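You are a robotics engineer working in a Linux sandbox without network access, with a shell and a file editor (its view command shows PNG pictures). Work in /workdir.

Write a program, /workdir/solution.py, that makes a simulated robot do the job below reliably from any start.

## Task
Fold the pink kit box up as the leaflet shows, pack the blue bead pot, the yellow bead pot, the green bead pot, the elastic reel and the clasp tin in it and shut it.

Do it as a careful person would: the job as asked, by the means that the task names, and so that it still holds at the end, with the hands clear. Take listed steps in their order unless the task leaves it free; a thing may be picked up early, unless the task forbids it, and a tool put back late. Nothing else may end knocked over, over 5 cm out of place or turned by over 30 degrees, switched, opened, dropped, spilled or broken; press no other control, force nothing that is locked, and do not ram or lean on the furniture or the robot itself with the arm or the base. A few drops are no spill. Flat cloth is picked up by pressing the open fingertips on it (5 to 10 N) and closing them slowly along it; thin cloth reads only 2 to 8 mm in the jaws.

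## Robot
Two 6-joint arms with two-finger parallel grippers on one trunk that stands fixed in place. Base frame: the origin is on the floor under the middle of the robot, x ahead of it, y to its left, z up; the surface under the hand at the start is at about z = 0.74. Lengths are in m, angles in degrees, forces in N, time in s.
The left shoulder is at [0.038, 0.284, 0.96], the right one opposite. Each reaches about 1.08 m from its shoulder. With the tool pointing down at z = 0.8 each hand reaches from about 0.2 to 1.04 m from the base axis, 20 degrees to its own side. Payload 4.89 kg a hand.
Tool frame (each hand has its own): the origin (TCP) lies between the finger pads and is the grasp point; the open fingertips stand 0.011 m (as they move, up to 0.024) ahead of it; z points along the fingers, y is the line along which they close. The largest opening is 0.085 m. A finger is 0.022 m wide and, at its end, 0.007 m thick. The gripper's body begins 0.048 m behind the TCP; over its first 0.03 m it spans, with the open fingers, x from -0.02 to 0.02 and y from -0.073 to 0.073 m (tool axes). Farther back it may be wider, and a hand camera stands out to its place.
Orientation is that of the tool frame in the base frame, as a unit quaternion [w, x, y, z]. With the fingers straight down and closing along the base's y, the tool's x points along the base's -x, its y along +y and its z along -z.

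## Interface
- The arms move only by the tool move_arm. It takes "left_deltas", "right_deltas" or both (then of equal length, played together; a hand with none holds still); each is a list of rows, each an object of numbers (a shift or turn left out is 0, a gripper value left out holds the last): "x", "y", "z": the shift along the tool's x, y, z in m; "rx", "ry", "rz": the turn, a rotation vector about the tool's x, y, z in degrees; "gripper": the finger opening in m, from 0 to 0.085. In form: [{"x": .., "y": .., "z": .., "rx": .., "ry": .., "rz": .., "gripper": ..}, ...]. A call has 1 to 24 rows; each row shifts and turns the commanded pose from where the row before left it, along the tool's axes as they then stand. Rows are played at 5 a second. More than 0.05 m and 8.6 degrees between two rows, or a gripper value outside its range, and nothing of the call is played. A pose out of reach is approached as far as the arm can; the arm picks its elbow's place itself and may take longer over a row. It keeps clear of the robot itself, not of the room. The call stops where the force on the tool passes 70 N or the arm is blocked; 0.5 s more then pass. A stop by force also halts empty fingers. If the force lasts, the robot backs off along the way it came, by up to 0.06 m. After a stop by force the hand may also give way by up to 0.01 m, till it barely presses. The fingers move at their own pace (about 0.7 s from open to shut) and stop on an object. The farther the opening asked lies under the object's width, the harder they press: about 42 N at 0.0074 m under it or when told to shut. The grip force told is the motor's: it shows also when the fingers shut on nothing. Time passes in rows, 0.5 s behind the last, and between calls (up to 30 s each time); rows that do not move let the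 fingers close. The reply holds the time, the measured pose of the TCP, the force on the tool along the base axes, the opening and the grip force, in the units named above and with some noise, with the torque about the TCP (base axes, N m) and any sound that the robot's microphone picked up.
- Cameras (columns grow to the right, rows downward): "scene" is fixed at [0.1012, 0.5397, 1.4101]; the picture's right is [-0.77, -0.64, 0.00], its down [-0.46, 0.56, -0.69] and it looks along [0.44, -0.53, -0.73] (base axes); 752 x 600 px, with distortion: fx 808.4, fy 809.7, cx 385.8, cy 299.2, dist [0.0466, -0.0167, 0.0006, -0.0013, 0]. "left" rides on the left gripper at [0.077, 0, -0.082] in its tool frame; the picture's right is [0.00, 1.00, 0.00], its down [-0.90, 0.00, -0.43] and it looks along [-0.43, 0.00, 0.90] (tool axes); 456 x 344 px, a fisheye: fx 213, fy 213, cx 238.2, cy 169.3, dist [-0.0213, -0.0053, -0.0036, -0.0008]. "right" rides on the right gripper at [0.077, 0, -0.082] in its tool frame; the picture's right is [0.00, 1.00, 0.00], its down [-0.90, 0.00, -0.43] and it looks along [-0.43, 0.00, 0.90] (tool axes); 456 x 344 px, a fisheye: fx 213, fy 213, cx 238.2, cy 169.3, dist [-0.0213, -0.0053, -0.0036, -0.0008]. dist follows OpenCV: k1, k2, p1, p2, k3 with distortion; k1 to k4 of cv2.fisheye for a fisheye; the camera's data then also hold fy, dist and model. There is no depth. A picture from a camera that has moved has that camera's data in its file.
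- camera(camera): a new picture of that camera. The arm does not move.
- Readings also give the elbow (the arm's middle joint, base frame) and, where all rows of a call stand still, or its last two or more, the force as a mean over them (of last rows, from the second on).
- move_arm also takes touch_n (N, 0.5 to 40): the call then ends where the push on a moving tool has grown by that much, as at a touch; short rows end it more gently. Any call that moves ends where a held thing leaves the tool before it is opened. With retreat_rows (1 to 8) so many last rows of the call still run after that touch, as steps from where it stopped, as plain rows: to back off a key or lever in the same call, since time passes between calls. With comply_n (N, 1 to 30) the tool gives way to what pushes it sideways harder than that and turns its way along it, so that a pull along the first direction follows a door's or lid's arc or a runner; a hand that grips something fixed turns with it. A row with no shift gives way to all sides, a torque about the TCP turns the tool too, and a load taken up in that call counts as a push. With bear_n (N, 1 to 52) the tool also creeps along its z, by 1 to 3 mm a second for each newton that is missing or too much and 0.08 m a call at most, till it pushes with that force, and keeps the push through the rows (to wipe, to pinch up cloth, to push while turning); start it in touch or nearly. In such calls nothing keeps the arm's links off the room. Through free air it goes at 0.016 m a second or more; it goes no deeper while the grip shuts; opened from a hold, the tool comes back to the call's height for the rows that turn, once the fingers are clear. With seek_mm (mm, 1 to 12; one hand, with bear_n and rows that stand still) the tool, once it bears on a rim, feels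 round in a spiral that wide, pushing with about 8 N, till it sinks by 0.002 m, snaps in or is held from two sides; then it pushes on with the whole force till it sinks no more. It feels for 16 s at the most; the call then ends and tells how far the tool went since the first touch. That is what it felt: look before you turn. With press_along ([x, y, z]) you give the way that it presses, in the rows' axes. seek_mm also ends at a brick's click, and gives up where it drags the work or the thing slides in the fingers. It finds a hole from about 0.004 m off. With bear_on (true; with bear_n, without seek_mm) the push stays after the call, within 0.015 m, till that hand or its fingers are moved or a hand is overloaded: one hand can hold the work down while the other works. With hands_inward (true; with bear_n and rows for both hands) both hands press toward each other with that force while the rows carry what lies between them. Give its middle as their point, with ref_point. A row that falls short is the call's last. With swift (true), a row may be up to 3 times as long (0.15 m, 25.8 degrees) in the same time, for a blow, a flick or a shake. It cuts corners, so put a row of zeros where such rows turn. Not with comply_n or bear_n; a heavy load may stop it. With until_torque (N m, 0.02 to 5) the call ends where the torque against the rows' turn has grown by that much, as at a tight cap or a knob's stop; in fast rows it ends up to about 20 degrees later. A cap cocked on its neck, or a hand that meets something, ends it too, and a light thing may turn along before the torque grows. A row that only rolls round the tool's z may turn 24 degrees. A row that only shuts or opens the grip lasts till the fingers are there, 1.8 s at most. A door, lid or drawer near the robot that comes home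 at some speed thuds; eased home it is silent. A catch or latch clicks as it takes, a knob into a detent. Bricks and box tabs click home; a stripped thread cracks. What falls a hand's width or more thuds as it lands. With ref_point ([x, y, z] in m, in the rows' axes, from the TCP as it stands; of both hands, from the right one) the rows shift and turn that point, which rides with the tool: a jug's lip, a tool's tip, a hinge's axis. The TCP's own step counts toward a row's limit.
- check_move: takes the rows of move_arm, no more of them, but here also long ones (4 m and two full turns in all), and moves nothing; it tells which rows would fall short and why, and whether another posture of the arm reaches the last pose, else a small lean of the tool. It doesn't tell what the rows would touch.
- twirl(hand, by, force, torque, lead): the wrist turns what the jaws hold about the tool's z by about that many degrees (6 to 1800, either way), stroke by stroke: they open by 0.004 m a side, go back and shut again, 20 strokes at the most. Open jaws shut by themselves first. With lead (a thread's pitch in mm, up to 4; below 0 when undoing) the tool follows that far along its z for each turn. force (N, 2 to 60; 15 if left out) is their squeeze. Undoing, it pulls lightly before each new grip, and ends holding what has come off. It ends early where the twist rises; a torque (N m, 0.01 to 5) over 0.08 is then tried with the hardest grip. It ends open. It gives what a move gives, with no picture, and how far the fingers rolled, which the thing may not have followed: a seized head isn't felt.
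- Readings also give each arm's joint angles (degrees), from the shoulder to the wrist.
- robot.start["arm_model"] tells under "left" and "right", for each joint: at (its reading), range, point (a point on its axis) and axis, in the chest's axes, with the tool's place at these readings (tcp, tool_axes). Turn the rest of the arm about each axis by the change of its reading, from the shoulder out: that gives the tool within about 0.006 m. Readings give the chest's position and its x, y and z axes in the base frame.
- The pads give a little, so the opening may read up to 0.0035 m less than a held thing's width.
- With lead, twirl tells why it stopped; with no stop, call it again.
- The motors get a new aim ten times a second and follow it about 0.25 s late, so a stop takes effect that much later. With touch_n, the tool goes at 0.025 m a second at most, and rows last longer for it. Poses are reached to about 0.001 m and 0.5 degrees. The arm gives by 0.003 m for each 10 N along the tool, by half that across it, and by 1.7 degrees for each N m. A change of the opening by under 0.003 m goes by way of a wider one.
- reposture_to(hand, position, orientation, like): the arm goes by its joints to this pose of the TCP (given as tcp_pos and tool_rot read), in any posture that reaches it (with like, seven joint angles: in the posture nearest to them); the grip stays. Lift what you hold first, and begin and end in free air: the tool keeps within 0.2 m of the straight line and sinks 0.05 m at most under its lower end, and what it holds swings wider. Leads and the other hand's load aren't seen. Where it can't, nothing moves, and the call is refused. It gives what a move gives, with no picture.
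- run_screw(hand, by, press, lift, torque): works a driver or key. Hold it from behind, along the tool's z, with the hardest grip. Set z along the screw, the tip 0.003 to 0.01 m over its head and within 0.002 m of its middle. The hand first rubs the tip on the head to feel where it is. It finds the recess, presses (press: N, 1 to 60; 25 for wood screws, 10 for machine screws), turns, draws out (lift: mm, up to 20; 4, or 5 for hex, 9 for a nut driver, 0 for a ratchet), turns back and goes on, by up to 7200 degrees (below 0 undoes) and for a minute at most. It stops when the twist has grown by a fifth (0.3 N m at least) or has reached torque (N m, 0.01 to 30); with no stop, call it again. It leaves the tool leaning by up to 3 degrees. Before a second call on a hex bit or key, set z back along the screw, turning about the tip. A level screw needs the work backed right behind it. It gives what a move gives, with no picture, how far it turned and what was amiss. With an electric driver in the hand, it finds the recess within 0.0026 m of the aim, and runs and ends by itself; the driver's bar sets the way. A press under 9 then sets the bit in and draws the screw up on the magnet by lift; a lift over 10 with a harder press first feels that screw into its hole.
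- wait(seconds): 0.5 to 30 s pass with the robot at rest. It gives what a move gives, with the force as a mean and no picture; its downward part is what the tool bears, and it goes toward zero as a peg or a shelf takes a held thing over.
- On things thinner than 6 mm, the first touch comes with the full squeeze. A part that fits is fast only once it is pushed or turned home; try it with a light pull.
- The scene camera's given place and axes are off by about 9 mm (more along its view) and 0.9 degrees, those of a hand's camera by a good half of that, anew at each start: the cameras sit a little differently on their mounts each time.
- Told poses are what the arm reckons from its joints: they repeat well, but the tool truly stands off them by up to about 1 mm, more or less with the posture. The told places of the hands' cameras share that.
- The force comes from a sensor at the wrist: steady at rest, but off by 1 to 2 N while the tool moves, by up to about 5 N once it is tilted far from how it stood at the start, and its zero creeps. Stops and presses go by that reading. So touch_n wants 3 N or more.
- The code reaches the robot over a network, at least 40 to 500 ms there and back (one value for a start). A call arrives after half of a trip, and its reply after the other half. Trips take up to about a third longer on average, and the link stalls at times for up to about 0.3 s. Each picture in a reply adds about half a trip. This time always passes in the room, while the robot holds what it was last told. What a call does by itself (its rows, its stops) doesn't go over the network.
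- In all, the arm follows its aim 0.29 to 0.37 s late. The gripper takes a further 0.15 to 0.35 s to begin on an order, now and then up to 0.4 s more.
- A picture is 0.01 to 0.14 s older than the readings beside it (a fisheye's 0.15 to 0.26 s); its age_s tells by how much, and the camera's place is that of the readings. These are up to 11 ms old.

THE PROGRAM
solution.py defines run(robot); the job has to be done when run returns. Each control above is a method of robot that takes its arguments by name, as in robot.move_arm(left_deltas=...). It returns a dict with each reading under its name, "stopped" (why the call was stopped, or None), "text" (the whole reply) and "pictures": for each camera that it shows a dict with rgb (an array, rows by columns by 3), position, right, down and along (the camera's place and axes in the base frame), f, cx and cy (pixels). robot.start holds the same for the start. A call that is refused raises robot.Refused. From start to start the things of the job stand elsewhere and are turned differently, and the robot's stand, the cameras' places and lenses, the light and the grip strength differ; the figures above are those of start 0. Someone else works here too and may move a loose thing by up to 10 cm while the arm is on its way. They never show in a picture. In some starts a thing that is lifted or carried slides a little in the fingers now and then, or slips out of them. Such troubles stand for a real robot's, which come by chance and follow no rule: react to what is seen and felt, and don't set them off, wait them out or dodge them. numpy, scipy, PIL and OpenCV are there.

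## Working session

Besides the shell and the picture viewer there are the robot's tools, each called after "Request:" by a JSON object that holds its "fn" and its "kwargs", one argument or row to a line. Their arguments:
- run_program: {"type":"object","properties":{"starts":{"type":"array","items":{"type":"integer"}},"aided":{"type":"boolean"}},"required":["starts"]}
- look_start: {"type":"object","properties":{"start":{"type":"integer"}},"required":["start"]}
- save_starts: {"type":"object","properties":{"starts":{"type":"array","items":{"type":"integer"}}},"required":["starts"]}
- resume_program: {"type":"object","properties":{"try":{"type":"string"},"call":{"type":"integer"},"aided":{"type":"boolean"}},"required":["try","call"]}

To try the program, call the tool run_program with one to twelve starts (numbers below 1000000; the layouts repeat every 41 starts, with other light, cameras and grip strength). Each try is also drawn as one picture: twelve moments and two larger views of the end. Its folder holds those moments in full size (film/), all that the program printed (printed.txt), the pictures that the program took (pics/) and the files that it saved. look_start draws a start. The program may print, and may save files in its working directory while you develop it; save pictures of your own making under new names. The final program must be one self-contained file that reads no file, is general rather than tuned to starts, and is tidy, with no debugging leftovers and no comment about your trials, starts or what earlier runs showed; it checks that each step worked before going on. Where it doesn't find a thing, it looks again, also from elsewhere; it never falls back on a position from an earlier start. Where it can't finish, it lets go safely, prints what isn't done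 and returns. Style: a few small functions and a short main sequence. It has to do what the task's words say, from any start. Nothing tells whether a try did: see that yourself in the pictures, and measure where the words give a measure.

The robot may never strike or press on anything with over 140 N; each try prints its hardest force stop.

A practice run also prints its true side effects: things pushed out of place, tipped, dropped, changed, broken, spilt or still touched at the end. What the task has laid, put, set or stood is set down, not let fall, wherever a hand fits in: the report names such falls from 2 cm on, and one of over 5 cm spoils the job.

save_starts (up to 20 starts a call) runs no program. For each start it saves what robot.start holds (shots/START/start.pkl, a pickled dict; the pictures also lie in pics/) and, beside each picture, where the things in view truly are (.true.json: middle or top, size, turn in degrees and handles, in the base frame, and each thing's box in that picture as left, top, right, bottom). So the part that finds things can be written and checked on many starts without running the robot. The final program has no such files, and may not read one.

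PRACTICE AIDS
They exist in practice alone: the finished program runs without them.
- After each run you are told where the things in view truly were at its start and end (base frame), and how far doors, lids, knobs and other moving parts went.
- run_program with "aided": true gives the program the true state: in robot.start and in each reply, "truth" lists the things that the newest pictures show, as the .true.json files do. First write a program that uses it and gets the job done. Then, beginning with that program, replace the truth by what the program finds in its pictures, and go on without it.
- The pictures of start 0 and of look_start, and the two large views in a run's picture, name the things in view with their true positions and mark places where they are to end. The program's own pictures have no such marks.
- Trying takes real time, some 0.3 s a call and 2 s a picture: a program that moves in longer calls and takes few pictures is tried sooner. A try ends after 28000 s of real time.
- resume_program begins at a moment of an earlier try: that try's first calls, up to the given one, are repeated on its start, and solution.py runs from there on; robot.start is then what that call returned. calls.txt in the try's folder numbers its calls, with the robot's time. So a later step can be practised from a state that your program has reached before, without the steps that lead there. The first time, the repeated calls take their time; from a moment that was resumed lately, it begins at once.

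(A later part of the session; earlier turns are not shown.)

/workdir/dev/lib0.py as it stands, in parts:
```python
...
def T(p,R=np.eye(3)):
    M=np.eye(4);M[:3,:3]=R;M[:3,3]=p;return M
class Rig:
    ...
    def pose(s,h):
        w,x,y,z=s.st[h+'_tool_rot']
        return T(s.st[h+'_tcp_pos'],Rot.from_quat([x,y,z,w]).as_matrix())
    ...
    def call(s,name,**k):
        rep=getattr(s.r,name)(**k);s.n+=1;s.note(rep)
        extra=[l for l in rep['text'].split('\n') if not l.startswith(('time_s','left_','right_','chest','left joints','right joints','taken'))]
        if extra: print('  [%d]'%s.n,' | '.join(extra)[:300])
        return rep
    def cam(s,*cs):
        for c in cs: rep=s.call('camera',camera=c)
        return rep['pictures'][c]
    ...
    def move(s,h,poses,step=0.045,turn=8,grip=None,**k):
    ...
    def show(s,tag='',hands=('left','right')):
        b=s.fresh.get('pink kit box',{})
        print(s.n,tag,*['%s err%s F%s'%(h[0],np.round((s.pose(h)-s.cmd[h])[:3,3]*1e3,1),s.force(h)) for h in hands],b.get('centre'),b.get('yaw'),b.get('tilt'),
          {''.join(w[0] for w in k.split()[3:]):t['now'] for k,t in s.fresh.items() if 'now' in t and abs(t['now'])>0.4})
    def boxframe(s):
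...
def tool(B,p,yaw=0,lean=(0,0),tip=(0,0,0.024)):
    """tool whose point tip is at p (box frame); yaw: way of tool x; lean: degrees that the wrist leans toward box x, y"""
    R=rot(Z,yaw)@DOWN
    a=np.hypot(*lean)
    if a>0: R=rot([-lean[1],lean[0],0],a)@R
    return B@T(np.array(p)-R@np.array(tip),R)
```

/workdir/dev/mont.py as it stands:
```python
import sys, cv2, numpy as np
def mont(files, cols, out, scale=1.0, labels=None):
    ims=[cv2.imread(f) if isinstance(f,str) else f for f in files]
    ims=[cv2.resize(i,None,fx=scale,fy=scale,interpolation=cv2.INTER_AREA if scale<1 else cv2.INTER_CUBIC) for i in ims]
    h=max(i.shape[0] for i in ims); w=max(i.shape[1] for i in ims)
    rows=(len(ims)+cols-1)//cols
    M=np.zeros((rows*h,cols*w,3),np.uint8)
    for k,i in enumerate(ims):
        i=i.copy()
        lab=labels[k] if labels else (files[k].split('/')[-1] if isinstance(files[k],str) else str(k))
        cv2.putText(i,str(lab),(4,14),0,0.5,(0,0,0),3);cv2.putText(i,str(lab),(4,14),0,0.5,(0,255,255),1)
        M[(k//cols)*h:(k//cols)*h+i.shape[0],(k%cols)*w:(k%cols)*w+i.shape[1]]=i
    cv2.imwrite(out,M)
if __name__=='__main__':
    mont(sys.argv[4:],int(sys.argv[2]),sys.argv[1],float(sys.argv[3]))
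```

View /workdir/dev/m.png

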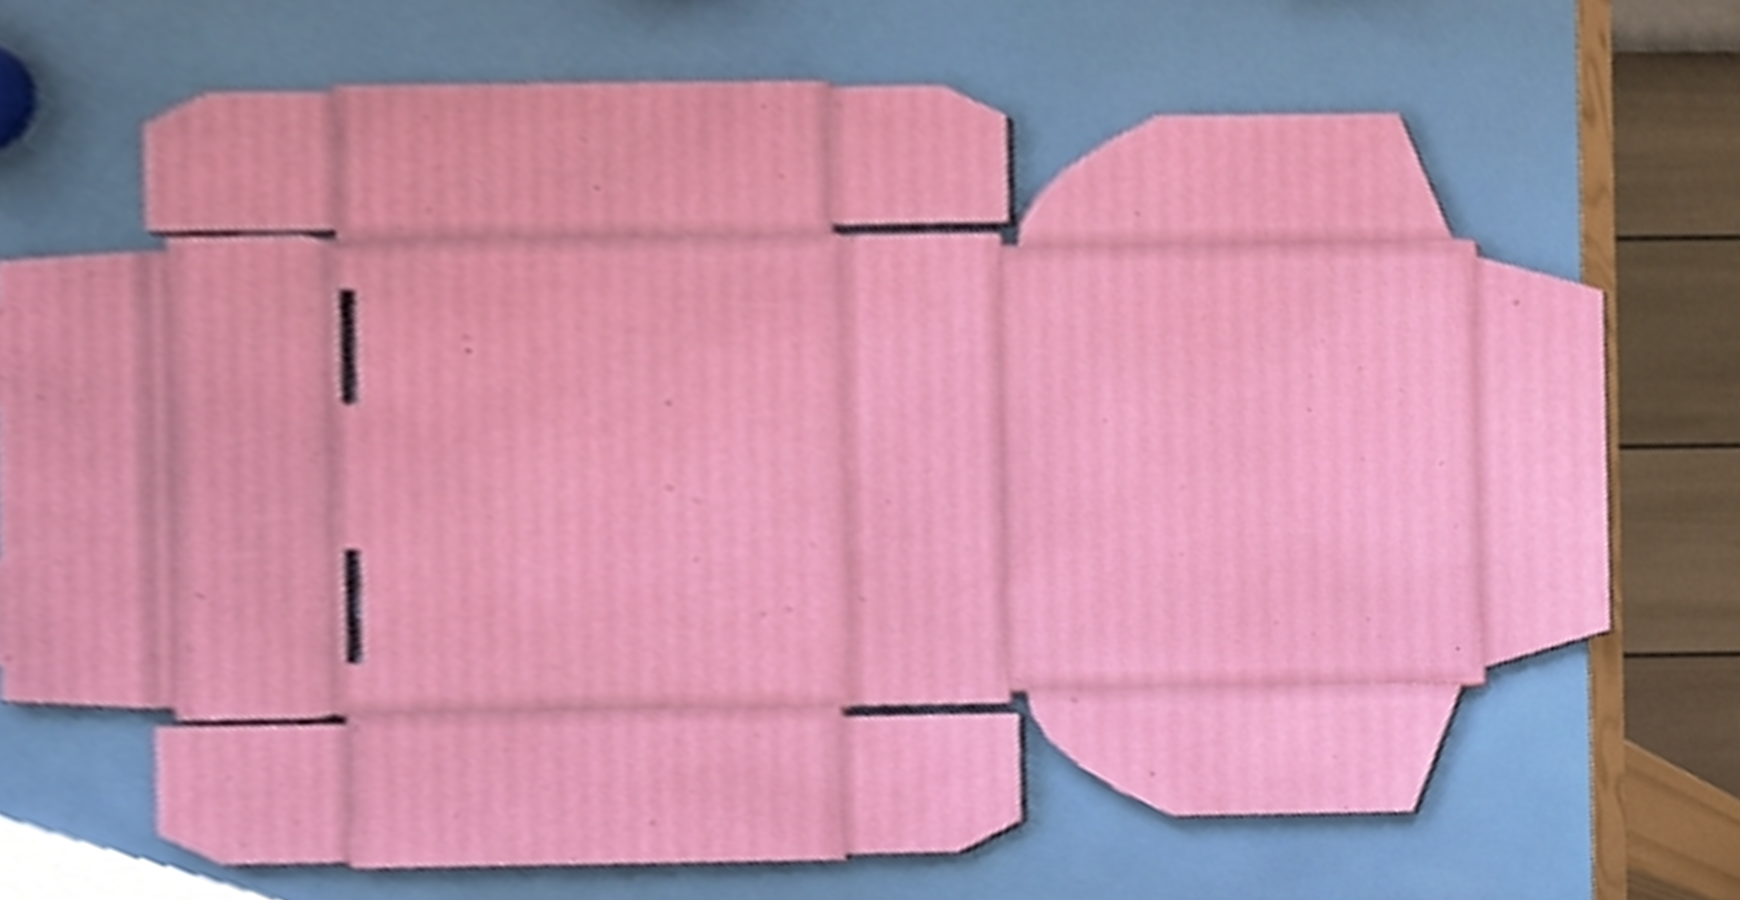

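View /workdir/dev/m2.png

```text
The path /workdir/dev/m2.png does not exist. Please provide a valid path.
```

```bash
cd /workdir; ls runs/004_start32/pics runs/004_start32; cat runs/004_start32/calls.txt | tr '\n' ';'
```

```text
runs/004_start32:
calls.txt
film
film.png
pics
printed.txt
solution.py

runs/004_start32/pics:
000_left.json
000_left.png
000_right.json
000_right.png
000_scene.json
000_scene.png
011_right.json
011_right.png
012_left.json
012_left.png
022_right.json
022_right.png
023_scene.json
023_scene.png
025_right.json
025_right.png
028_right.json
028_right.png
1 3.9 s move_arm;2 7.4 s move_arm;3 8.5 s wait;4 9.5 s move_arm;5 10.5 s move_arm;6 11.4 s move_arm;7 12.4 s move_arm;8 14.2 s move_arm;9 14.3 s camera;10 14.6 s camera;11 16.3 s move_arm;12 19.4 s move_arm;13 20.4 s move_arm;14 21.4 s move_arm;15 22.4 s move_arm;16 23.3 s move_arm;17 26.9 s move_arm;18 27.1 s camera;19 27.4 s camera;20 30.7 s move_arm;21 31.0 s camera;22 33.0 s move_arm;23 33.2 s camera;
```

```bash
cd /workdir; cat > dev/last.sh <<'E'
#!/bin/bash
# montage of the pictures that the last run took: last.sh cols scale [pattern]
R=$(ls -d /workdir/runs/* | tail -1)
python3 /workdir/dev/mont.py /workdir/dev/m.png $1 $2 $(ls $R/pics/*${3}*.png | grep -v /000_)
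E
chmod +x dev/last.sh; dev/last.sh 3 0.85
```

```text
(no output)
```

View /workdir/dev/m.png

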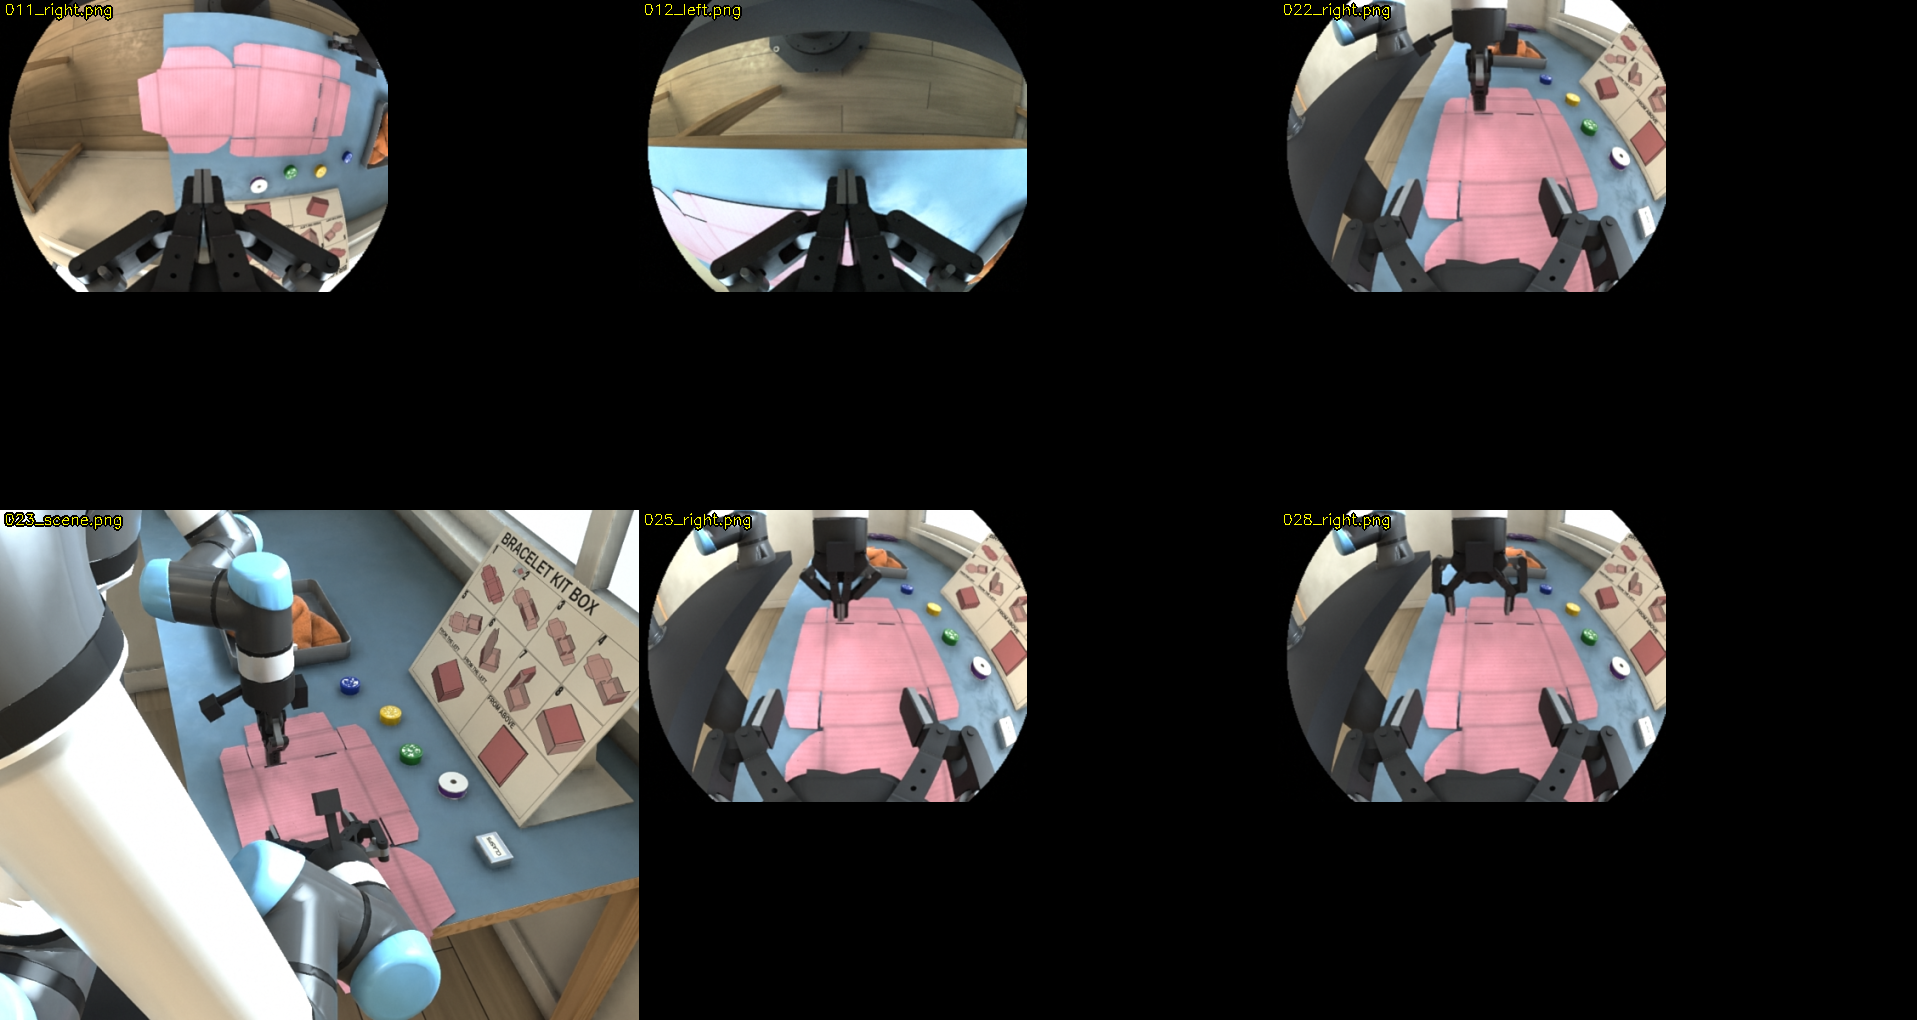

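```bash
cd /workdir; cat > dev/e.py <<'E'
def run(robot):
    g=Rig(robot);B=g.boxframe()
    tip=(0,0,.0235)
    g.move('right',[tool(B,[0.0,0.06,0.2],lean=(0,30)),tool(B,[0.0,0.06,0.015],lean=(0,30))],grip=0)
    g.move('right',tool(B,[0.0,0.06,-0.01],lean=(0,30)),step=0.002,touch_n=3)
    g.move('right',T([0,0,-.004])@g.cmd['right']);g.show('hold')
    f=lambda x,z:tool(B,[x+.007,-0.05,z],yaw=-90,tip=tip)
    g.move('left',[f(.135,.2),f(.135,.02),f(.135,.0007)],grip=0);g.show()
    g.cam('left')
    g.move('left',f(.12,.0007),step=.001,touch_n=3);g.show('touch')
    p=(np.linalg.inv(B)@g.pose('left'))[:3,3];print(p)
    r=p[0]-.007-.0765-.0008
    for a in (0,4,8,12,20,30,40,50,60):
        g.move('left',f(.0765+r*np.cos(np.radians(a)),.0007+r*np.sin(np.radians(min(a,40)))),step=.002);g.show(a)
    for x in (.09,.08,.075,.07):
        g.move('left',f(x,.032),step=.002);g.show(x)
    g.cam('left')
    g.move('left',f(.14,.032),step=.005);g.show('free')
    g.call('wait',seconds=5);g.show()
    g.call('wait',seconds=20);g.show()
    g.cam('left')
E
cat dev/lib0.py dev/e.py > solution.py
```

```text
(no output)
```

Request:
{"fn": "run_program", "kwargs": {
  "starts": [32],
  "aided": true
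}}

```text
start 32: the program ran to its end; ended at 63 s after 24 calls; force stops 0; side effects: kit box is still touched; picture: runs/005_start32/film.png
truly, at the start (base frame, m): pink kit box middle [0.425, 0.013, 0.741], turned -179.0 degrees; bead pot middle [0.56, 0.255, 0.748], turned 164.0 degrees; pink kit box inside top [0.425, 0.011, 0.743], turned -179.0 degrees; bead pot middle [0.601, 0.151, 0.748], turned -125.0 degrees; bead pot middle [0.597, 0.046, 0.748], turned 159.0 degrees; elastic reel middle [0.632, -0.039, 0.748], turned -80.0 degrees; clasp tin middle [0.632, -0.172, 0.748], turned 91.0 degrees; leaflet middle [0.784, 0.071, 0.873], turned -89.0 degrees; pink kit box left lid wing middle [0.519, -0.197, 0.741], turned to 0.0 degrees (shut 90.0, open 0.0); pink kit box left back ear middle [0.528, -0.092, 0.741], turned to 0.0 degrees (shut 90.0, open 0.0); pink kit box left front ear middle [0.525, 0.122, 0.741], turned to -0.0 degrees (shut 90.0, open 0.0); pink kit box lid middle [0.427, -0.195, 0.741], turned to -0.0 degrees (shut 90.0, open 0.0); pink kit box left side middle [0.527, 0.014, 0.741], turned to -0.0 degrees (shut 90.0, open 0.0); pink kit box back wall middle [0.426, -0.094, 0.741], turned to -0.0 degrees (shut 90.0, open 0.0); orange t-shirt middle [0.487, 0.474, 0.77], its own corners (two of the hem, then the upper outer ends) [[0.505, 0.467, 0.745], [0.471, 0.525, 0.745], [0.449, 0.561, 0.749], [0.553, 0.401, 0.745]], the middle of its top edge [0.487, 0.589, 0.745], 24% lying open; pink kit box lid flap middle [0.429, -0.292, 0.741], turned to -0.0 degrees (shut 90.0, open 0.0)
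truly, at the end (base frame, m): pink kit box middle [0.425, 0.013, 0.741], turned -179.0 degrees; bead pot middle [0.56, 0.255, 0.748], turned 164.0 degrees; pink kit box inside top [0.425, 0.011, 0.743], turned -179.0 degrees; bead pot middle [0.601, 0.151, 0.748], turned -125.0 degrees; bead pot middle [0.597, 0.046, 0.748], turned 159.0 degrees; elastic reel middle [0.632, -0.039, 0.748], turned -80.0 degrees; clasp tin middle [0.632, -0.172, 0.748], turned 91.0 degrees; pink kit box back wall middle [0.426, -0.094, 0.741], turned to 0.0 degrees (shut 90.0, open 0.0); pink kit box right side middle [0.323, 0.012, 0.742], turned to 0.0 degrees (shut 90.0, open 0.0); pink kit box right front ear middle [0.322, 0.119, 0.742], turned to -0.0 degrees (shut 90.0, open 0.0); pink kit box right back ear middle [0.325, -0.094, 0.742], turned to 0.0 degrees (shut 90.0, open 0.0); pink kit box left back ear middle [0.528, -0.092, 0.742], turned to 0.0 degrees (shut 90.0, open 0.0); pink kit box left side middle [0.527, 0.014, 0.742], turned to 0.0 degrees (shut 90.0, open 0.0); pink kit box lid middle [0.427, -0.195, 0.742], turned to -0.0 degrees (shut 90.0, open 0.0); pink kit box front wall middle [0.424, 0.12, 0.741], turned to -0.0 degrees (shut 90.0, open 0.0); pink kit box right lid wing middle [0.336, -0.2, 0.742], turned to 0.0 degrees (shut 90.0, open 0.0)
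truly, parts that move: pink kit box left lid wing turns from 90 (shut) to 0 (open) degrees: 0 at the start, 0 to 0 on the way, 0 at the end; pink kit box left back ear turns from 90 (shut) to 0 (open) degrees: 0 at the start, 0 to 0 on the way, 0 at the end; pink kit box left front ear turns from 90 (shut) to 0 (open) degrees: -0 at the start, -0 to -0 on the way, -0 at the end; pink kit box lid turns from 90 (shut) to 0 (open) degrees: -0 at the start, -0 to -0 on the way, -0 at the end; pink kit box left side turns from 90 (shut) to 0 (open) degrees: -0 at the start, -0 to -0 on the way, 0 at the end; pink kit box back wall turns from 90 (shut) to 0 (open) degrees: -0 at the start, -0 to -0 on the way, 0 at the end; pink kit box lid flap turns from 90 (shut) to 0 (open) degrees: -0 at the start, -0 to -0 on the way, -0 at the end; pink kit box right back ear turns from 90 (shut) to 0 (open) degrees: 0 at the start, 0 to 0 on the way, 0 at the end
s was asked; the commanded pose now lies on the row's line, as far along as the tool got
3 hold l err[-0.1 -0.1  0.1] F[-0.5 -0.3  0. ] r err[ 0.1 -0.1  3.1] F[ 0.5 -0.2  9.6] [0.425, 0.013, 0.741] -179.0 0 {}
4  l err[-1.1  0.4 -0.7] F[0.7 0.4 0.7] r err[0.1 0.  3.1] F[0.  0.2 9.5] [0.425, 0.013, 0.741] -179.0 0 {}
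  [6] stopped in row 9 (left hand): the force on the tool changed by as much as was asked; the commanded pose now lies on the row's line, as far along as the tool got
6 touch l err[0. 0. 0.] F[ 0.  -0.3  0. ] r err[ 0.  -0.2  3.8] F[2.  0.1 2.8] [0.425, 0.013, 0.741] -179.0 0 {}
[ 0.1347 -0.0507  0.0234]
7 0 l err[-0.1 -0.8  0.3] F[-0.6 -0.3 -0.3] r err[-0.1 -0.2  3.7] F[1.8 0.1 2.8] [0.425, 0.013, 0.741] -179.0 0 {}
8 4 l err[-0.4 -0.7 -0. ] F[-0.4  0.5 -0.4] r err[-0.1 -0.2  3.7] F[1.6 0.1 3.2] [0.425, 0.013, 0.741] -179.0 0 {}
9 8 l err[ 0.4 -0.7 -0.5] F[-0.7 -0.5 -0.6] r err[-0.1 -0.2  3.7] F[ 1.6 -0.2  2.8] [0.425, 0.013, 0.741] -179.0 0 {}
10 12 l err[-0.   0.4 -0.5] F[-0.7  0.2 -0.8] r err[-0.1 -0.2  3.7] F[1.7 0.  3.1] [0.425, 0.013, 0.741] -179.0 0 {}
11 20 l err[-0.  -0.3 -0.7] F[-0.5  0.3 -0.9] r err[-0.1 -0.2  3.7] F[1.8 0.  3.2] [0.425, 0.013, 0.741] -179.0 0 {}
12 30 l err[ 0.  -0.8  0.2] F[-0.5 -0.1 -1.3] r err[-0.1 -0.2  3.7] F[1.7 0.3 3.3] [0.425, 0.013, 0.741] -179.0 0 {}
13 40 l err[ 0.2  0.1 -0.7] F[-0.8 -0.1 -0.7] r err[-0.1 -0.2  3.7] F[1.9 0.1 3. ] [0.425, 0.013, 0.741] -179.0 0 {}
14 50 l err[-0.  -0.7 -0.4] F[-1.1  0.2 -0.7] r err[-0.1 -0.2  3.8] F[1.6 0.6 3.4] [0.425, 0.013, 0.741] -179.0 0 {}
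15 60 l err[ 0.1 -0.8 -0.4] F[-0.9  0.1  0.3] r err[-0.1 -0.2  3.7] F[1.7 0.4 3.5] [0.425, 0.013, 0.741] -179.0 0 {}
16 0.09 l err[-0.2  0.1 -0.2] F[-1.2  0.3 -0.9] r err[-0.1 -0.2  3.7] F[1.6 0.6 3.4] [0.425, 0.013, 0.741] -179.0 0 {}
17 0.08 l err[ 0.6 -0.2 -0.1] F[-0.1 -0.4 -0.1] r err[-0.1 -0.2  3.7] F[1.2 0.4 3.6] [0.425, 0.013, 0.741] -179.0 0 {}
18 0.075 l err[0.4 0.2 0. ] F[-0.7 -0.2  0.6] r err[-0.1 -0.2  3.7] F[1.9 0.4 3.1] [0.425, 0.013, 0.741] -179.0 0 {}
19 0.07 l err[ 0.9 -0.2  0.3] F[-0.8  0.6 -0.7] r err[-0.1 -0.2  3.7] F[1.6 0.3 3.4] [0.425, 0.013, 0.741] -179.0 0 {}
21 free l err[ 0.3 -0.7 -0.1] F[ 0.   0.2 -0.3] r err[-0.1 -0.2  3.7] F[1.7 0.5 3.3] [0.425, 0.013, 0.741] -179.0 0 {}
22  l err[ 0.5 -0.7 -0.1] F[ 0.2  0.2 -0.7] r err[-0.1 -0.2  3.7] F[1.5 0.3 3.1] [0.425, 0.013, 0.741] -179.0 0 {}
23  l err[ 0.5 -0.7 -0.1] F[-0.5  0.2  0.1] r err[-0.1 -0.2  3.7] F[ 1.3 -0.3  3. ] [0.425, 0.013, 0.741] -179.0 0 {}
```

```bash
cd /workdir; dev/last.sh 3 1.2
```

```text
(no output)
```

View /workdir/dev/m.png

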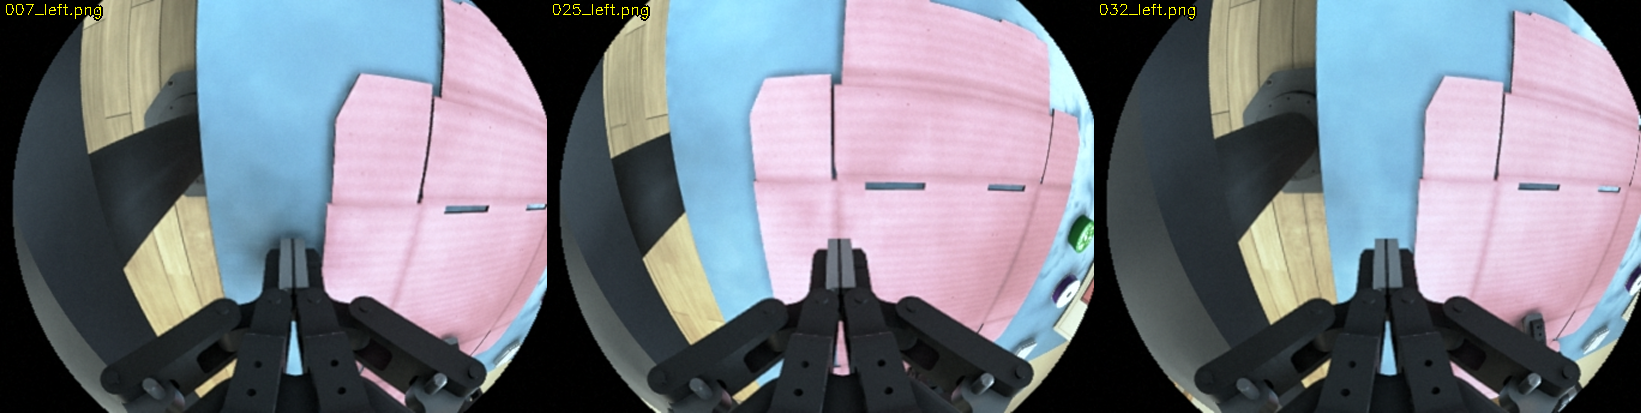

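```bash
cd /workdir; cat > dev/e.py <<'E'
def run(robot):
    g=Rig(robot);B=g.boxframe()
    tip=(0,0,.0235)
    g.move('right',[tool(B,[0.0,0.06,0.2],yaw=-90,lean=(0,35)),tool(B,[0.0,0.06,0.012],yaw=-90,lean=(0,35))],grip=0)
    g.move('right',tool(B,[0.0,0.06,-0.01],yaw=-90,lean=(0,35)),step=0.002,touch_n=3)
    g.move('right',T([0,0,-.005])@g.cmd['right']);g.show('hold')
    f=lambda x,z:tool(B,[x+.007,-0.05,z],yaw=-90,tip=tip)
    g.move('left',[f(.135,.2),f(.135,.02),f(.135,.001)],grip=0);g.show()
    g.cam('left')
    for x in (.128,.127,.126,.125,.124):
        g.move('left',f(x,.0007),step=.002);g.show(x)
    r=.124-.0765
    for a in (4,8,12,20,30,40,50,60):
        g.move('left',f(.0765+r*np.cos(np.radians(a)),.0007+r*np.sin(np.radians(min(a,40)))),step=.002);g.show(a,['left'])
        if a==20:g.cam('right')
    for x in (.09,.08,.075,.07):
        g.move('left',f(x,.032),step=.002);g.show(x,['left'])
    g.cam('right')
    g.move('left',f(.14,.032),step=.005);g.show('free',[])
    g.call('wait',seconds=5);g.show('',[])
    g.call('wait',seconds=20);g.show('',[])
    g.cam('right')
E
cat dev/lib0.py dev/e.py > solution.py
```

```text
(no output)
```

Request:
{"fn": "run_program", "kwargs": {
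  "starts": [32],
  "aided": true
}}

```text
start 32: the program ran to its end; ended at 66 s after 28 calls; force stops 0; side effects: kit box is still touched; picture: runs/006_start32/film.png
truly, at the start (base frame, m): pink kit box middle [0.425, 0.013, 0.741], turned -179.0 degrees; bead pot middle [0.56, 0.255, 0.748], turned 164.0 degrees; pink kit box inside top [0.425, 0.011, 0.743], turned -179.0 degrees; bead pot middle [0.601, 0.151, 0.748], turned -125.0 degrees; bead pot middle [0.597, 0.046, 0.748], turned 159.0 degrees; elastic reel middle [0.632, -0.039, 0.748], turned -80.0 degrees; clasp tin middle [0.632, -0.172, 0.748], turned 91.0 degrees; leaflet middle [0.784, 0.071, 0.873], turned -89.0 degrees; pink kit box left lid wing middle [0.519, -0.197, 0.741], turned to 0.0 degrees (shut 90.0, open 0.0); pink kit box left back ear middle [0.528, -0.092, 0.741], turned to 0.0 degrees (shut 90.0, open 0.0); pink kit box left front ear middle [0.525, 0.122, 0.741], turned to -0.0 degrees (shut 90.0, open 0.0); pink kit box lid middle [0.427, -0.195, 0.741], turned to -0.0 degrees (shut 90.0, open 0.0); pink kit box left side middle [0.527, 0.014, 0.741], turned to -0.0 degrees (shut 90.0, open 0.0); pink kit box back wall middle [0.426, -0.094, 0.741], turned to -0.0 degrees (shut 90.0, open 0.0); orange t-shirt middle [0.487, 0.474, 0.77], its own corners (two of the hem, then the upper outer ends) [[0.505, 0.467, 0.745], [0.471, 0.525, 0.745], [0.449, 0.561, 0.749], [0.553, 0.401, 0.745]], the middle of its top edge [0.487, 0.589, 0.745], 24% lying open; pink kit box lid flap middle [0.429, -0.292, 0.741], turned to -0.0 degrees (shut 90.0, open 0.0)
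truly, at the end (base frame, m): pink kit box middle [0.426, 0.013, 0.741], turned -179.0 degrees; bead pot middle [0.56, 0.255, 0.748], turned 164.0 degrees; pink kit box inside top [0.426, 0.011, 0.743], turned -179.0 degrees; bead pot middle [0.601, 0.151, 0.748], turned -125.0 degrees; bead pot middle [0.597, 0.046, 0.748], turned 159.0 degrees; elastic reel middle [0.632, -0.039, 0.748], turned -80.0 degrees; clasp tin middle [0.632, -0.172, 0.748], turned 91.0 degrees; pink kit box back wall middle [0.427, -0.094, 0.741], turned to 0.1 degrees (shut 90.0, open 0.0); pink kit box right side middle [0.324, 0.012, 0.742], turned to 0.9 degrees (shut 90.0, open 0.0); pink kit box right front ear middle [0.323, 0.12, 0.742], turned to -0.0 degrees (shut 90.0, open 0.0); pink kit box right back ear middle [0.325, -0.094, 0.742], turned to 0.0 degrees (shut 90.0, open 0.0); pink kit box left back ear middle [0.528, -0.092, 0.742], turned to 0.1 degrees (shut 90.0, open 0.0); pink kit box left side middle [0.528, 0.014, 0.742], turned to 0.1 degrees (shut 90.0, open 0.0); pink kit box lid middle [0.428, -0.195, 0.742], turned to -0.1 degrees (shut 90.0, open 0.0); pink kit box right lid wing middle [0.337, -0.199, 0.742], turned to 0.0 degrees (shut 90.0, open 0.0); pink kit box front wall middle [0.425, 0.12, 0.742], turned to -0.0 degrees (shut 90.0, open 0.0)
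truly, parts that move: pink kit box left lid wing turns from 90 (shut) to 0 (open) degrees: 0 at the start, 0 to 0 on the way, 0 at the end; pink kit box left back ear turns from 90 (shut) to 0 (open) degrees: 0 at the start, 0 to 0.1 on the way, 0.1 at the end; pink kit box left front ear turns from 90 (shut) to 0 (open) degrees: -0 at the start, -0 to -0 on the way, -0 at the end; pink kit box lid turns from 90 (shut) to 0 (open) degrees: -0 at the start, -0.1 to -0 on the way, -0.1 at the end; pink kit box left side turns from 90 (shut) to 0 (open) degrees: -0 at the start, -0 to 0.1 on the way, 0.1 at the end; pink kit box back wall turns from 90 (shut) to 0 (open) degrees: -0 at the start, -0 to 0.1 on the way, 0.1 at the end; pink kit box lid flap turns from 90 (shut) to 0 (open) degrees: -0 at the start, -0 to -0 on the way, -0 at the end; pink kit box right back ear turns from 90 (shut) to 0 (open) degrees: 0 at the start, 0 to 0.1 on the way, 0 at the end
  [2] stopped in row 3 (right hand): the force on the tool changed by as much as was asked; the commanded pose now lies on the row's line, as far along as the tool got
3 hold l err[-0.2 -0.1  0.2] F[-0.6  0.1 -0.3] r err[-0.1 -0.1  4.5] F[-0.8 -0.5 13.5] [0.425, 0.013, 0.741] -179.0 0 {}
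4  l err[-0.5  0.3 -0.6] F[-0.4 -0.1  0. ] r err[ 0.  -0.1  4.5] F[-0.7  0.6 13.5] [0.425, 0.013, 0.741] -179.0 0 {}
6 0.128 l err[-0.3  0.7 -0.1] F[-0.8 -0.8  0. ] r err[ 0.  -0.1  4.5] F[-0.6 -0.1 13.1] [0.425, 0.013, 0.741] -179.0 0 {}
7 0.127 l err[ 0.2  0.3 -0.6] F[-1.1 -0.5 -0.5] r err[ 0.  -0.1  4.5] F[-0.6 -0.3 13.1] [0.425, 0.013, 0.741] -179.0 0 {}
8 0.126 l err[ 0.2  1.1 -0.7] F[-0.6  0.3  0.2] r err[ 0.  -0.1  4.5] F[-0.8 -0.5 13.5] [0.425, 0.013, 0.741] -179.0 0 {}
9 0.125 l err[-0.3  0.8 -0.7] F[-2.   0.8  0.2] r err[ 0.  -0.1  4.5] F[-0.4  0.  13.1] [0.425, 0.013, 0.741] -179.0 0 {}
10 0.124 l err[-0.6  0.7 -0.6] F[-4.7  1.8  1. ] r err[ 0.3 -0.2  4.5] F[ 0.2 -0.5 12.9] [0.425, 0.013, 0.741] -179.0 0 {}
11 4 l err[-0.6  0.5 -1.1] F[-3.5  1.9 -2. ] [0.426, 0.013, 0.741] -179.0 0 {'rs': 3.1}
12 8 l err[ 0.1  0.4 -1.2] F[-0.1  0.3 -0.3] [0.426, 0.013, 0.741] -179.0 0 {'rs': 0.9}
13 12 l err[ 0.1  0.1 -1.1] F[-1.3  0.  -0.9] [0.426, 0.013, 0.741] -179.0 0 {'rs': 0.9}
14 20 l err[ 0.   0.6 -0.7] F[-0.5  0.  -0.6] [0.426, 0.013, 0.741] -179.0 0 {'rs': 0.9}
16 30 l err[ 0.4  0.8 -0.6] F[-0.4  0.3 -0.4] [0.426, 0.013, 0.741] -179.0 0 {'rs': 0.9}
17 40 l err[ 0.4  0.5 -0.2] F[-0.9  0.4 -0.7] [0.426, 0.013, 0.741] -179.0 0 {'rs': 0.9}
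18 50 l err[ 0.3  0.5 -0.8] F[-0.8 -0.1 -0.8] [0.426, 0.013, 0.741] -179.0 0 {'rs': 0.9}
19 60 l err[ 0.   0.3 -0.7] F[-1.1  0.6 -0.7] [0.426, 0.013, 0.741] -179.0 0 {'rs': 0.9}
20 0.09 l err[ 0.7  0.2 -0.4] F[-1.1  0.5 -0.3] [0.426, 0.013, 0.741] -179.0 0 {'rs': 0.9}
21 0.08 l err[-0.2  0.8 -0.5] F[-1.   0.3 -0.4] [0.426, 0.013, 0.741] -179.0 0 {'rs': 0.9}
22 0.075 l err[ 0.2  0.2 -0.1] F[-1.3 -0.1  0.1] [0.426, 0.013, 0.741] -179.0 0 {'rs': 0.9}
23 0.07 l err[ 0.7  0.7 -0.9] F[-0.3  0.1 -1.1] [0.426, 0.013, 0.741] -179.0 0 {'rs': 0.9}
25 free [0.426, 0.013, 0.741] -179.0 0 {'rs': 0.9}
26  [0.426, 0.013, 0.741] -179.0 0 {'rs': 0.9}
27  [0.426, 0.013, 0.741] -179.0 0 {'rs': 0.9}
```

```bash
cd /workdir; cat > dev/e.py <<'E'
def run(robot):
    g=Rig(robot);B=g.boxframe()
    tip=(0,0,.0235)
    h=lambda z:tool(B,[-0.02,0.06,z],yaw=-90,lean=(0,35),tip=(-.011,0,.019))
    g.move('right',[h(.2),h(.012)],grip=0.06)
    g.move('right',h(-.01),step=0.002,touch_n=3)
    g.move('right',T([0,0,-.008])@g.cmd['right']);g.show('hold')
    f=lambda x,z:tool(B,[x+.006,-0.02,z],yaw=-90,tip=tip)
    g.move('left',[f(.135,.2),f(.135,.02),f(.135,.001)],grip=0);g.show()
    g.cam('left')
    for x in (.127,.126,.125,.124):
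        g.move('left',f(x,.001),step=.002);g.show(x)
    for i in range(8):
        g.call('move_arm',left_deltas=[{'z':-.001}]*4,bear_n=6,press_along=[0,1,0]);g.cmd['left']=g.pose('left');g.show((np.linalg.inv(B)@g.pose('left'))[:3,3],['left'])
    g.cam('right')
    for x in (.1,.09,.08,.075,.07):
        g.move('left',f(x,.032),step=.002);g.show(x,['left'])
    g.cam('right')
    g.move('left',f(.14,.032),step=.005);g.show('free',[])
    g.call('wait',seconds=5);g.show('',[])
    g.call('wait',seconds=20);g.show('',[])
    g.cam('right')
E
cat dev/lib0.py dev/e.py > solution.py
```

```text
(no output)
```

Request:
{"fn": "run_program", "kwargs": {
  "starts": [32],
  "aided": true
}}

```text
start 32: the program ran to its end; ended at 67 s after 28 calls; force stops 0; side effects: kit box is still touched; picture: runs/007_start32/film.png
truly, at the start (base frame, m): pink kit box middle [0.425, 0.013, 0.741], turned -179.0 degrees; bead pot middle [0.56, 0.255, 0.748], turned 164.0 degrees; pink kit box inside top [0.425, 0.011, 0.743], turned -179.0 degrees; bead pot middle [0.601, 0.151, 0.748], turned -125.0 degrees; bead pot middle [0.597, 0.046, 0.748], turned 159.0 degrees; elastic reel middle [0.632, -0.039, 0.748], turned -80.0 degrees; clasp tin middle [0.632, -0.172, 0.748], turned 91.0 degrees; leaflet middle [0.784, 0.071, 0.873], turned -89.0 degrees; pink kit box left lid wing middle [0.519, -0.197, 0.741], turned to 0.0 degrees (shut 90.0, open 0.0); pink kit box left back ear middle [0.528, -0.092, 0.741], turned to 0.0 degrees (shut 90.0, open 0.0); pink kit box left front ear middle [0.525, 0.122, 0.741], turned to -0.0 degrees (shut 90.0, open 0.0); pink kit box lid middle [0.427, -0.195, 0.741], turned to -0.0 degrees (shut 90.0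, open 0.0); pink kit box left side middle [0.527, 0.014, 0.741], turned to -0.0 degrees (shut 90.0, open 0.0); pink kit box back wall middle [0.426, -0.094, 0.741], turned to -0.0 degrees (shut 90.0, open 0.0); orange t-shirt middle [0.487, 0.474, 0.77], its own corners (two of the hem, then the upper outer ends) [[0.505, 0.467, 0.745], [0.471, 0.525, 0.745], [0.449, 0.561, 0.749], [0.553, 0.401, 0.745]], the middle of its top edge [0.487, 0.589, 0.745], 24% lying open; pink kit box lid flap middle [0.429, -0.292, 0.741], turned to -0.0 degrees (shut 90.0, open 0.0)
truly, at the end (base frame, m): pink kit box middle [0.426, 0.013, 0.741], turned -179.0 degrees; bead pot middle [0.56, 0.255, 0.748], turned 164.0 degrees; pink kit box inside top [0.426, 0.011, 0.743], turned -179.0 degrees; bead pot middle [0.601, 0.151, 0.748], turned -125.0 degrees; bead pot middle [0.597, 0.046, 0.748], turned 159.0 degrees; elastic reel middle [0.632, -0.039, 0.748], turned -80.0 degrees; clasp tin middle [0.632, -0.172, 0.748], turned 91.0 degrees; pink kit box back wall middle [0.427, -0.094, 0.741], turned to 0.1 degrees (shut 90.0, open 0.0); pink kit box right side middle [0.324, 0.012, 0.742], turned to 0.4 degrees (shut 90.0, open 0.0); pink kit box left back ear middle [0.528, -0.092, 0.742], turned to 0.1 degrees (shut 90.0, open 0.0); pink kit box left side middle [0.527, 0.014, 0.742], turned to 0.1 degrees (shut 90.0, open 0.0); pink kit box right front ear middle [0.323, 0.119, 0.742], turned to -0.0 degrees (shut 90.0, open 0.0); pink kit box right back ear middle [0.325, -0.094, 0.742], turned to 0.1 degrees (shut 90.0, open 0.0); pink kit box lid middle [0.428, -0.195, 0.742], turned to -0.1 degrees (shut 90.0, open 0.0); pink kit box left lid wing middle [0.519, -0.198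, 0.742], turned to 0.0 degrees (shut 90.0, open 0.0); pink kit box front wall middle [0.424, 0.12, 0.742], turned to -0.0 degrees (shut 90.0, open 0.0)
truly, parts that move: pink kit box left lid wing turns from 90 (shut) to 0 (open) degrees: 0 at the start, 0 to 0 on the way, 0 at the end; pink kit box left back ear turns from 90 (shut) to 0 (open) degrees: 0 at the start, 0 to 0.1 on the way, 0.1 at the end; pink kit box left front ear turns from 90 (shut) to 0 (open) degrees: -0 at the start, -0 to -0 on the way, -0 at the end; pink kit box lid turns from 90 (shut) to 0 (open) degrees: -0 at the start, -0.1 to -0 on the way, -0.1 at the end; pink kit box left side turns from 90 (shut) to 0 (open) degrees: -0 at the start, -0 to 0.1 on the way, 0.1 at the end; pink kit box back wall turns from 90 (shut) to 0 (open) degrees: -0 at the start, -0 to 0.1 on the way, 0.1 at the end; pink kit box lid flap turns from 90 (shut) to 0 (open) degrees: -0 at the start, -0 to -0 on the way, -0 at the end; pink kit box right back ear turns from 90 (shut) to 0 (open) degrees: 0 at the start, 0 to 0.1 on the way, 0.1 at the end
  [2] stopped in row 7 (right hand): the force on the tool changed by as much as was asked; the commanded pose now lies on the row's line, as far along as the tool got
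3 hold l err[-0.3  0.   0.3] F[-0.4  0.1 -1.1] r err[0.4 0.5 7. ] F[ 0.1  0.4 20.4] [0.425, 0.013, 0.741] -179.0 0 {}
4  l err[-0.   0.2 -0.6] F[-0.5  0.3  0.1] r err[0.6 0.4 7. ] F[ 0.1  0.5 20.2] [0.425, 0.013, 0.741] -179.0 0 {}
6 0.127 l err[-0.3 -0.1 -0.1] F[-0.5 -0.3  0.3] r err[0.6 0.4 6.9] F[ 0.6  0.1 19.8] [0.425, 0.013, 0.741] -179.0 0 {}
7 0.126 l err[-0.6  0.1 -0.5] F[-2.3 -1.4 -0.9] r err[0.6 0.4 7. ] F[ 0.4  0.3 19.7] [0.425, 0.013, 0.741] -179.0 0 {}
8 0.125 l err[-1.4  0.2 -0.4] F[-3.3  0.  -0.4] r err[0.6 0.4 7. ] F[ 0.5  0.3 19.6] [0.425, 0.013, 0.741] -179.0 0 {'rs': 0.5}
9 0.124 l err[-2.1  0.2 -0.5] F[-5.7  1.2  0.3] r err[0.7 0.4 7. ] F[ 0.8  0.2 19.5] [0.425, 0.013, 0.741] -179.0 0 {}
10 [ 0.1313 -0.0203  0.0268] l err[0. 0. 0.] F[-6.2  2.  -1.9] [0.425, 0.013, 0.741] -179.0 0 {'rs': 3.8}
11 [ 0.1291 -0.0202  0.032 ] l err[0. 0. 0.] F[-0.8  0.2 -1.1] [0.425, 0.013, 0.741] -179.0 0 {}
12 [ 0.1267 -0.02    0.0356] l err[0. 0. 0.] F[ 0.1  0.  -1.3] [0.425, 0.013, 0.741] -179.0 0 {}
13 [ 0.1201 -0.0205  0.04  ] l err[0. 0. 0.] F[-0.3 -0.3 -0.5] [0.425, 0.013, 0.741] -179.0 0 {}
14 [ 0.1141 -0.0202  0.0437] l err[0. 0. 0.] F[-0.7  0.8 -0.3] [0.425, 0.013, 0.741] -179.0 0 {}
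15 [ 0.1105 -0.0204  0.048 ] l err[0. 0. 0.] F[-0.9  0.  -0.8] [0.425, 0.013, 0.741] -179.0 0 {}
16 [ 0.1059 -0.0196  0.0518] l err[0. 0. 0.] F[-0.8  0.  -0.9] [0.425, 0.013, 0.741] -179.0 0 {}
17 [ 0.1012 -0.0202  0.0562] l err[0. 0. 0.] F[-0.5  0.5 -1.3] [0.425, 0.013, 0.741] -179.0 0 {}
19 0.1 l err[-0.5 -0.6  0. ] F[ 0.1  0.1 -0.6] [0.425, 0.013, 0.741] -179.0 0 {}
20 0.09 l err[0.1 0.2 0.2] F[-0.8  0.6 -0.4] [0.425, 0.013, 0.741] -179.0 0 {}
21 0.08 l err[-0.  -0.5  0.2] F[-0.8  0.3 -0.4] [0.425, 0.013, 0.741] -179.0 0 {}
22 0.075 l err[-0.  -0.  -0.5] F[-0.6  0.8 -0.6] [0.425, 0.013, 0.741] -179.0 0 {}
23 0.07 l err[ 0.1 -0.2 -0.6] F[-0.3  0.4 -0.9] [0.425, 0.013, 0.741] -179.0 0 {}
25 free [0.426, 0.013, 0.741] -179.0 0 {}
26  [0.426, 0.013, 0.741] -179.0 0 {}
27  [0.426, 0.013, 0.741] -179.0 0 {}
```

```bash
cd /workdir; cat > dev/e.py <<'E'
def run(robot):
    g=Rig(robot);B=g.boxframe()
    h=lambda z:tool(B,[-0.02,0.065,z],yaw=-90,lean=(0,40),tip=(-.011,0,.019))
    g.move('right',[h(.2),h(.012)],grip=0.06)
    g.move('right',h(-.01),step=0.002,touch_n=3)
    g.move('right',T([0,0,-.008])@g.cmd['right'])
    f=lambda x,z:tool(B,[x,-0.05,z],yaw=-90,lean=(4,0),tip=(0,-.0425,.011))
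    g.move('left',[f(.135,.2),f(.135,.02),f(.135,.001)],grip=0.085);g.show()
    g.cam('left')
    for x in (.127,.125,.124):
        g.move('left',f(x,.001),step=.002);g.show(x,['left'])
    r=.124-.0765
    for a in (2,4,6,8,12,20,30,40,50,60):
        g.move('left',f(.0765+r*np.cos(np.radians(a)),.001+r*np.sin(np.radians(min(a,40)))),step=.002);g.show(a,['left'])
        if a==20:g.cam('right')
    for x in (.09,.08,.075,.07):
        g.move('left',f(x,.032),step=.002);g.show(x,['left'])
    g.cam('right')
    g.move('left',f(.135,.032),step=.005);g.show('free',[])
    g.call('wait',seconds=5);g.show('',[])
    g.call('wait',seconds=20);g.show('',[])
    g.cam('right')
E
cat dev/lib0.py dev/e.py > solution.py
```

```text
(no output)
```

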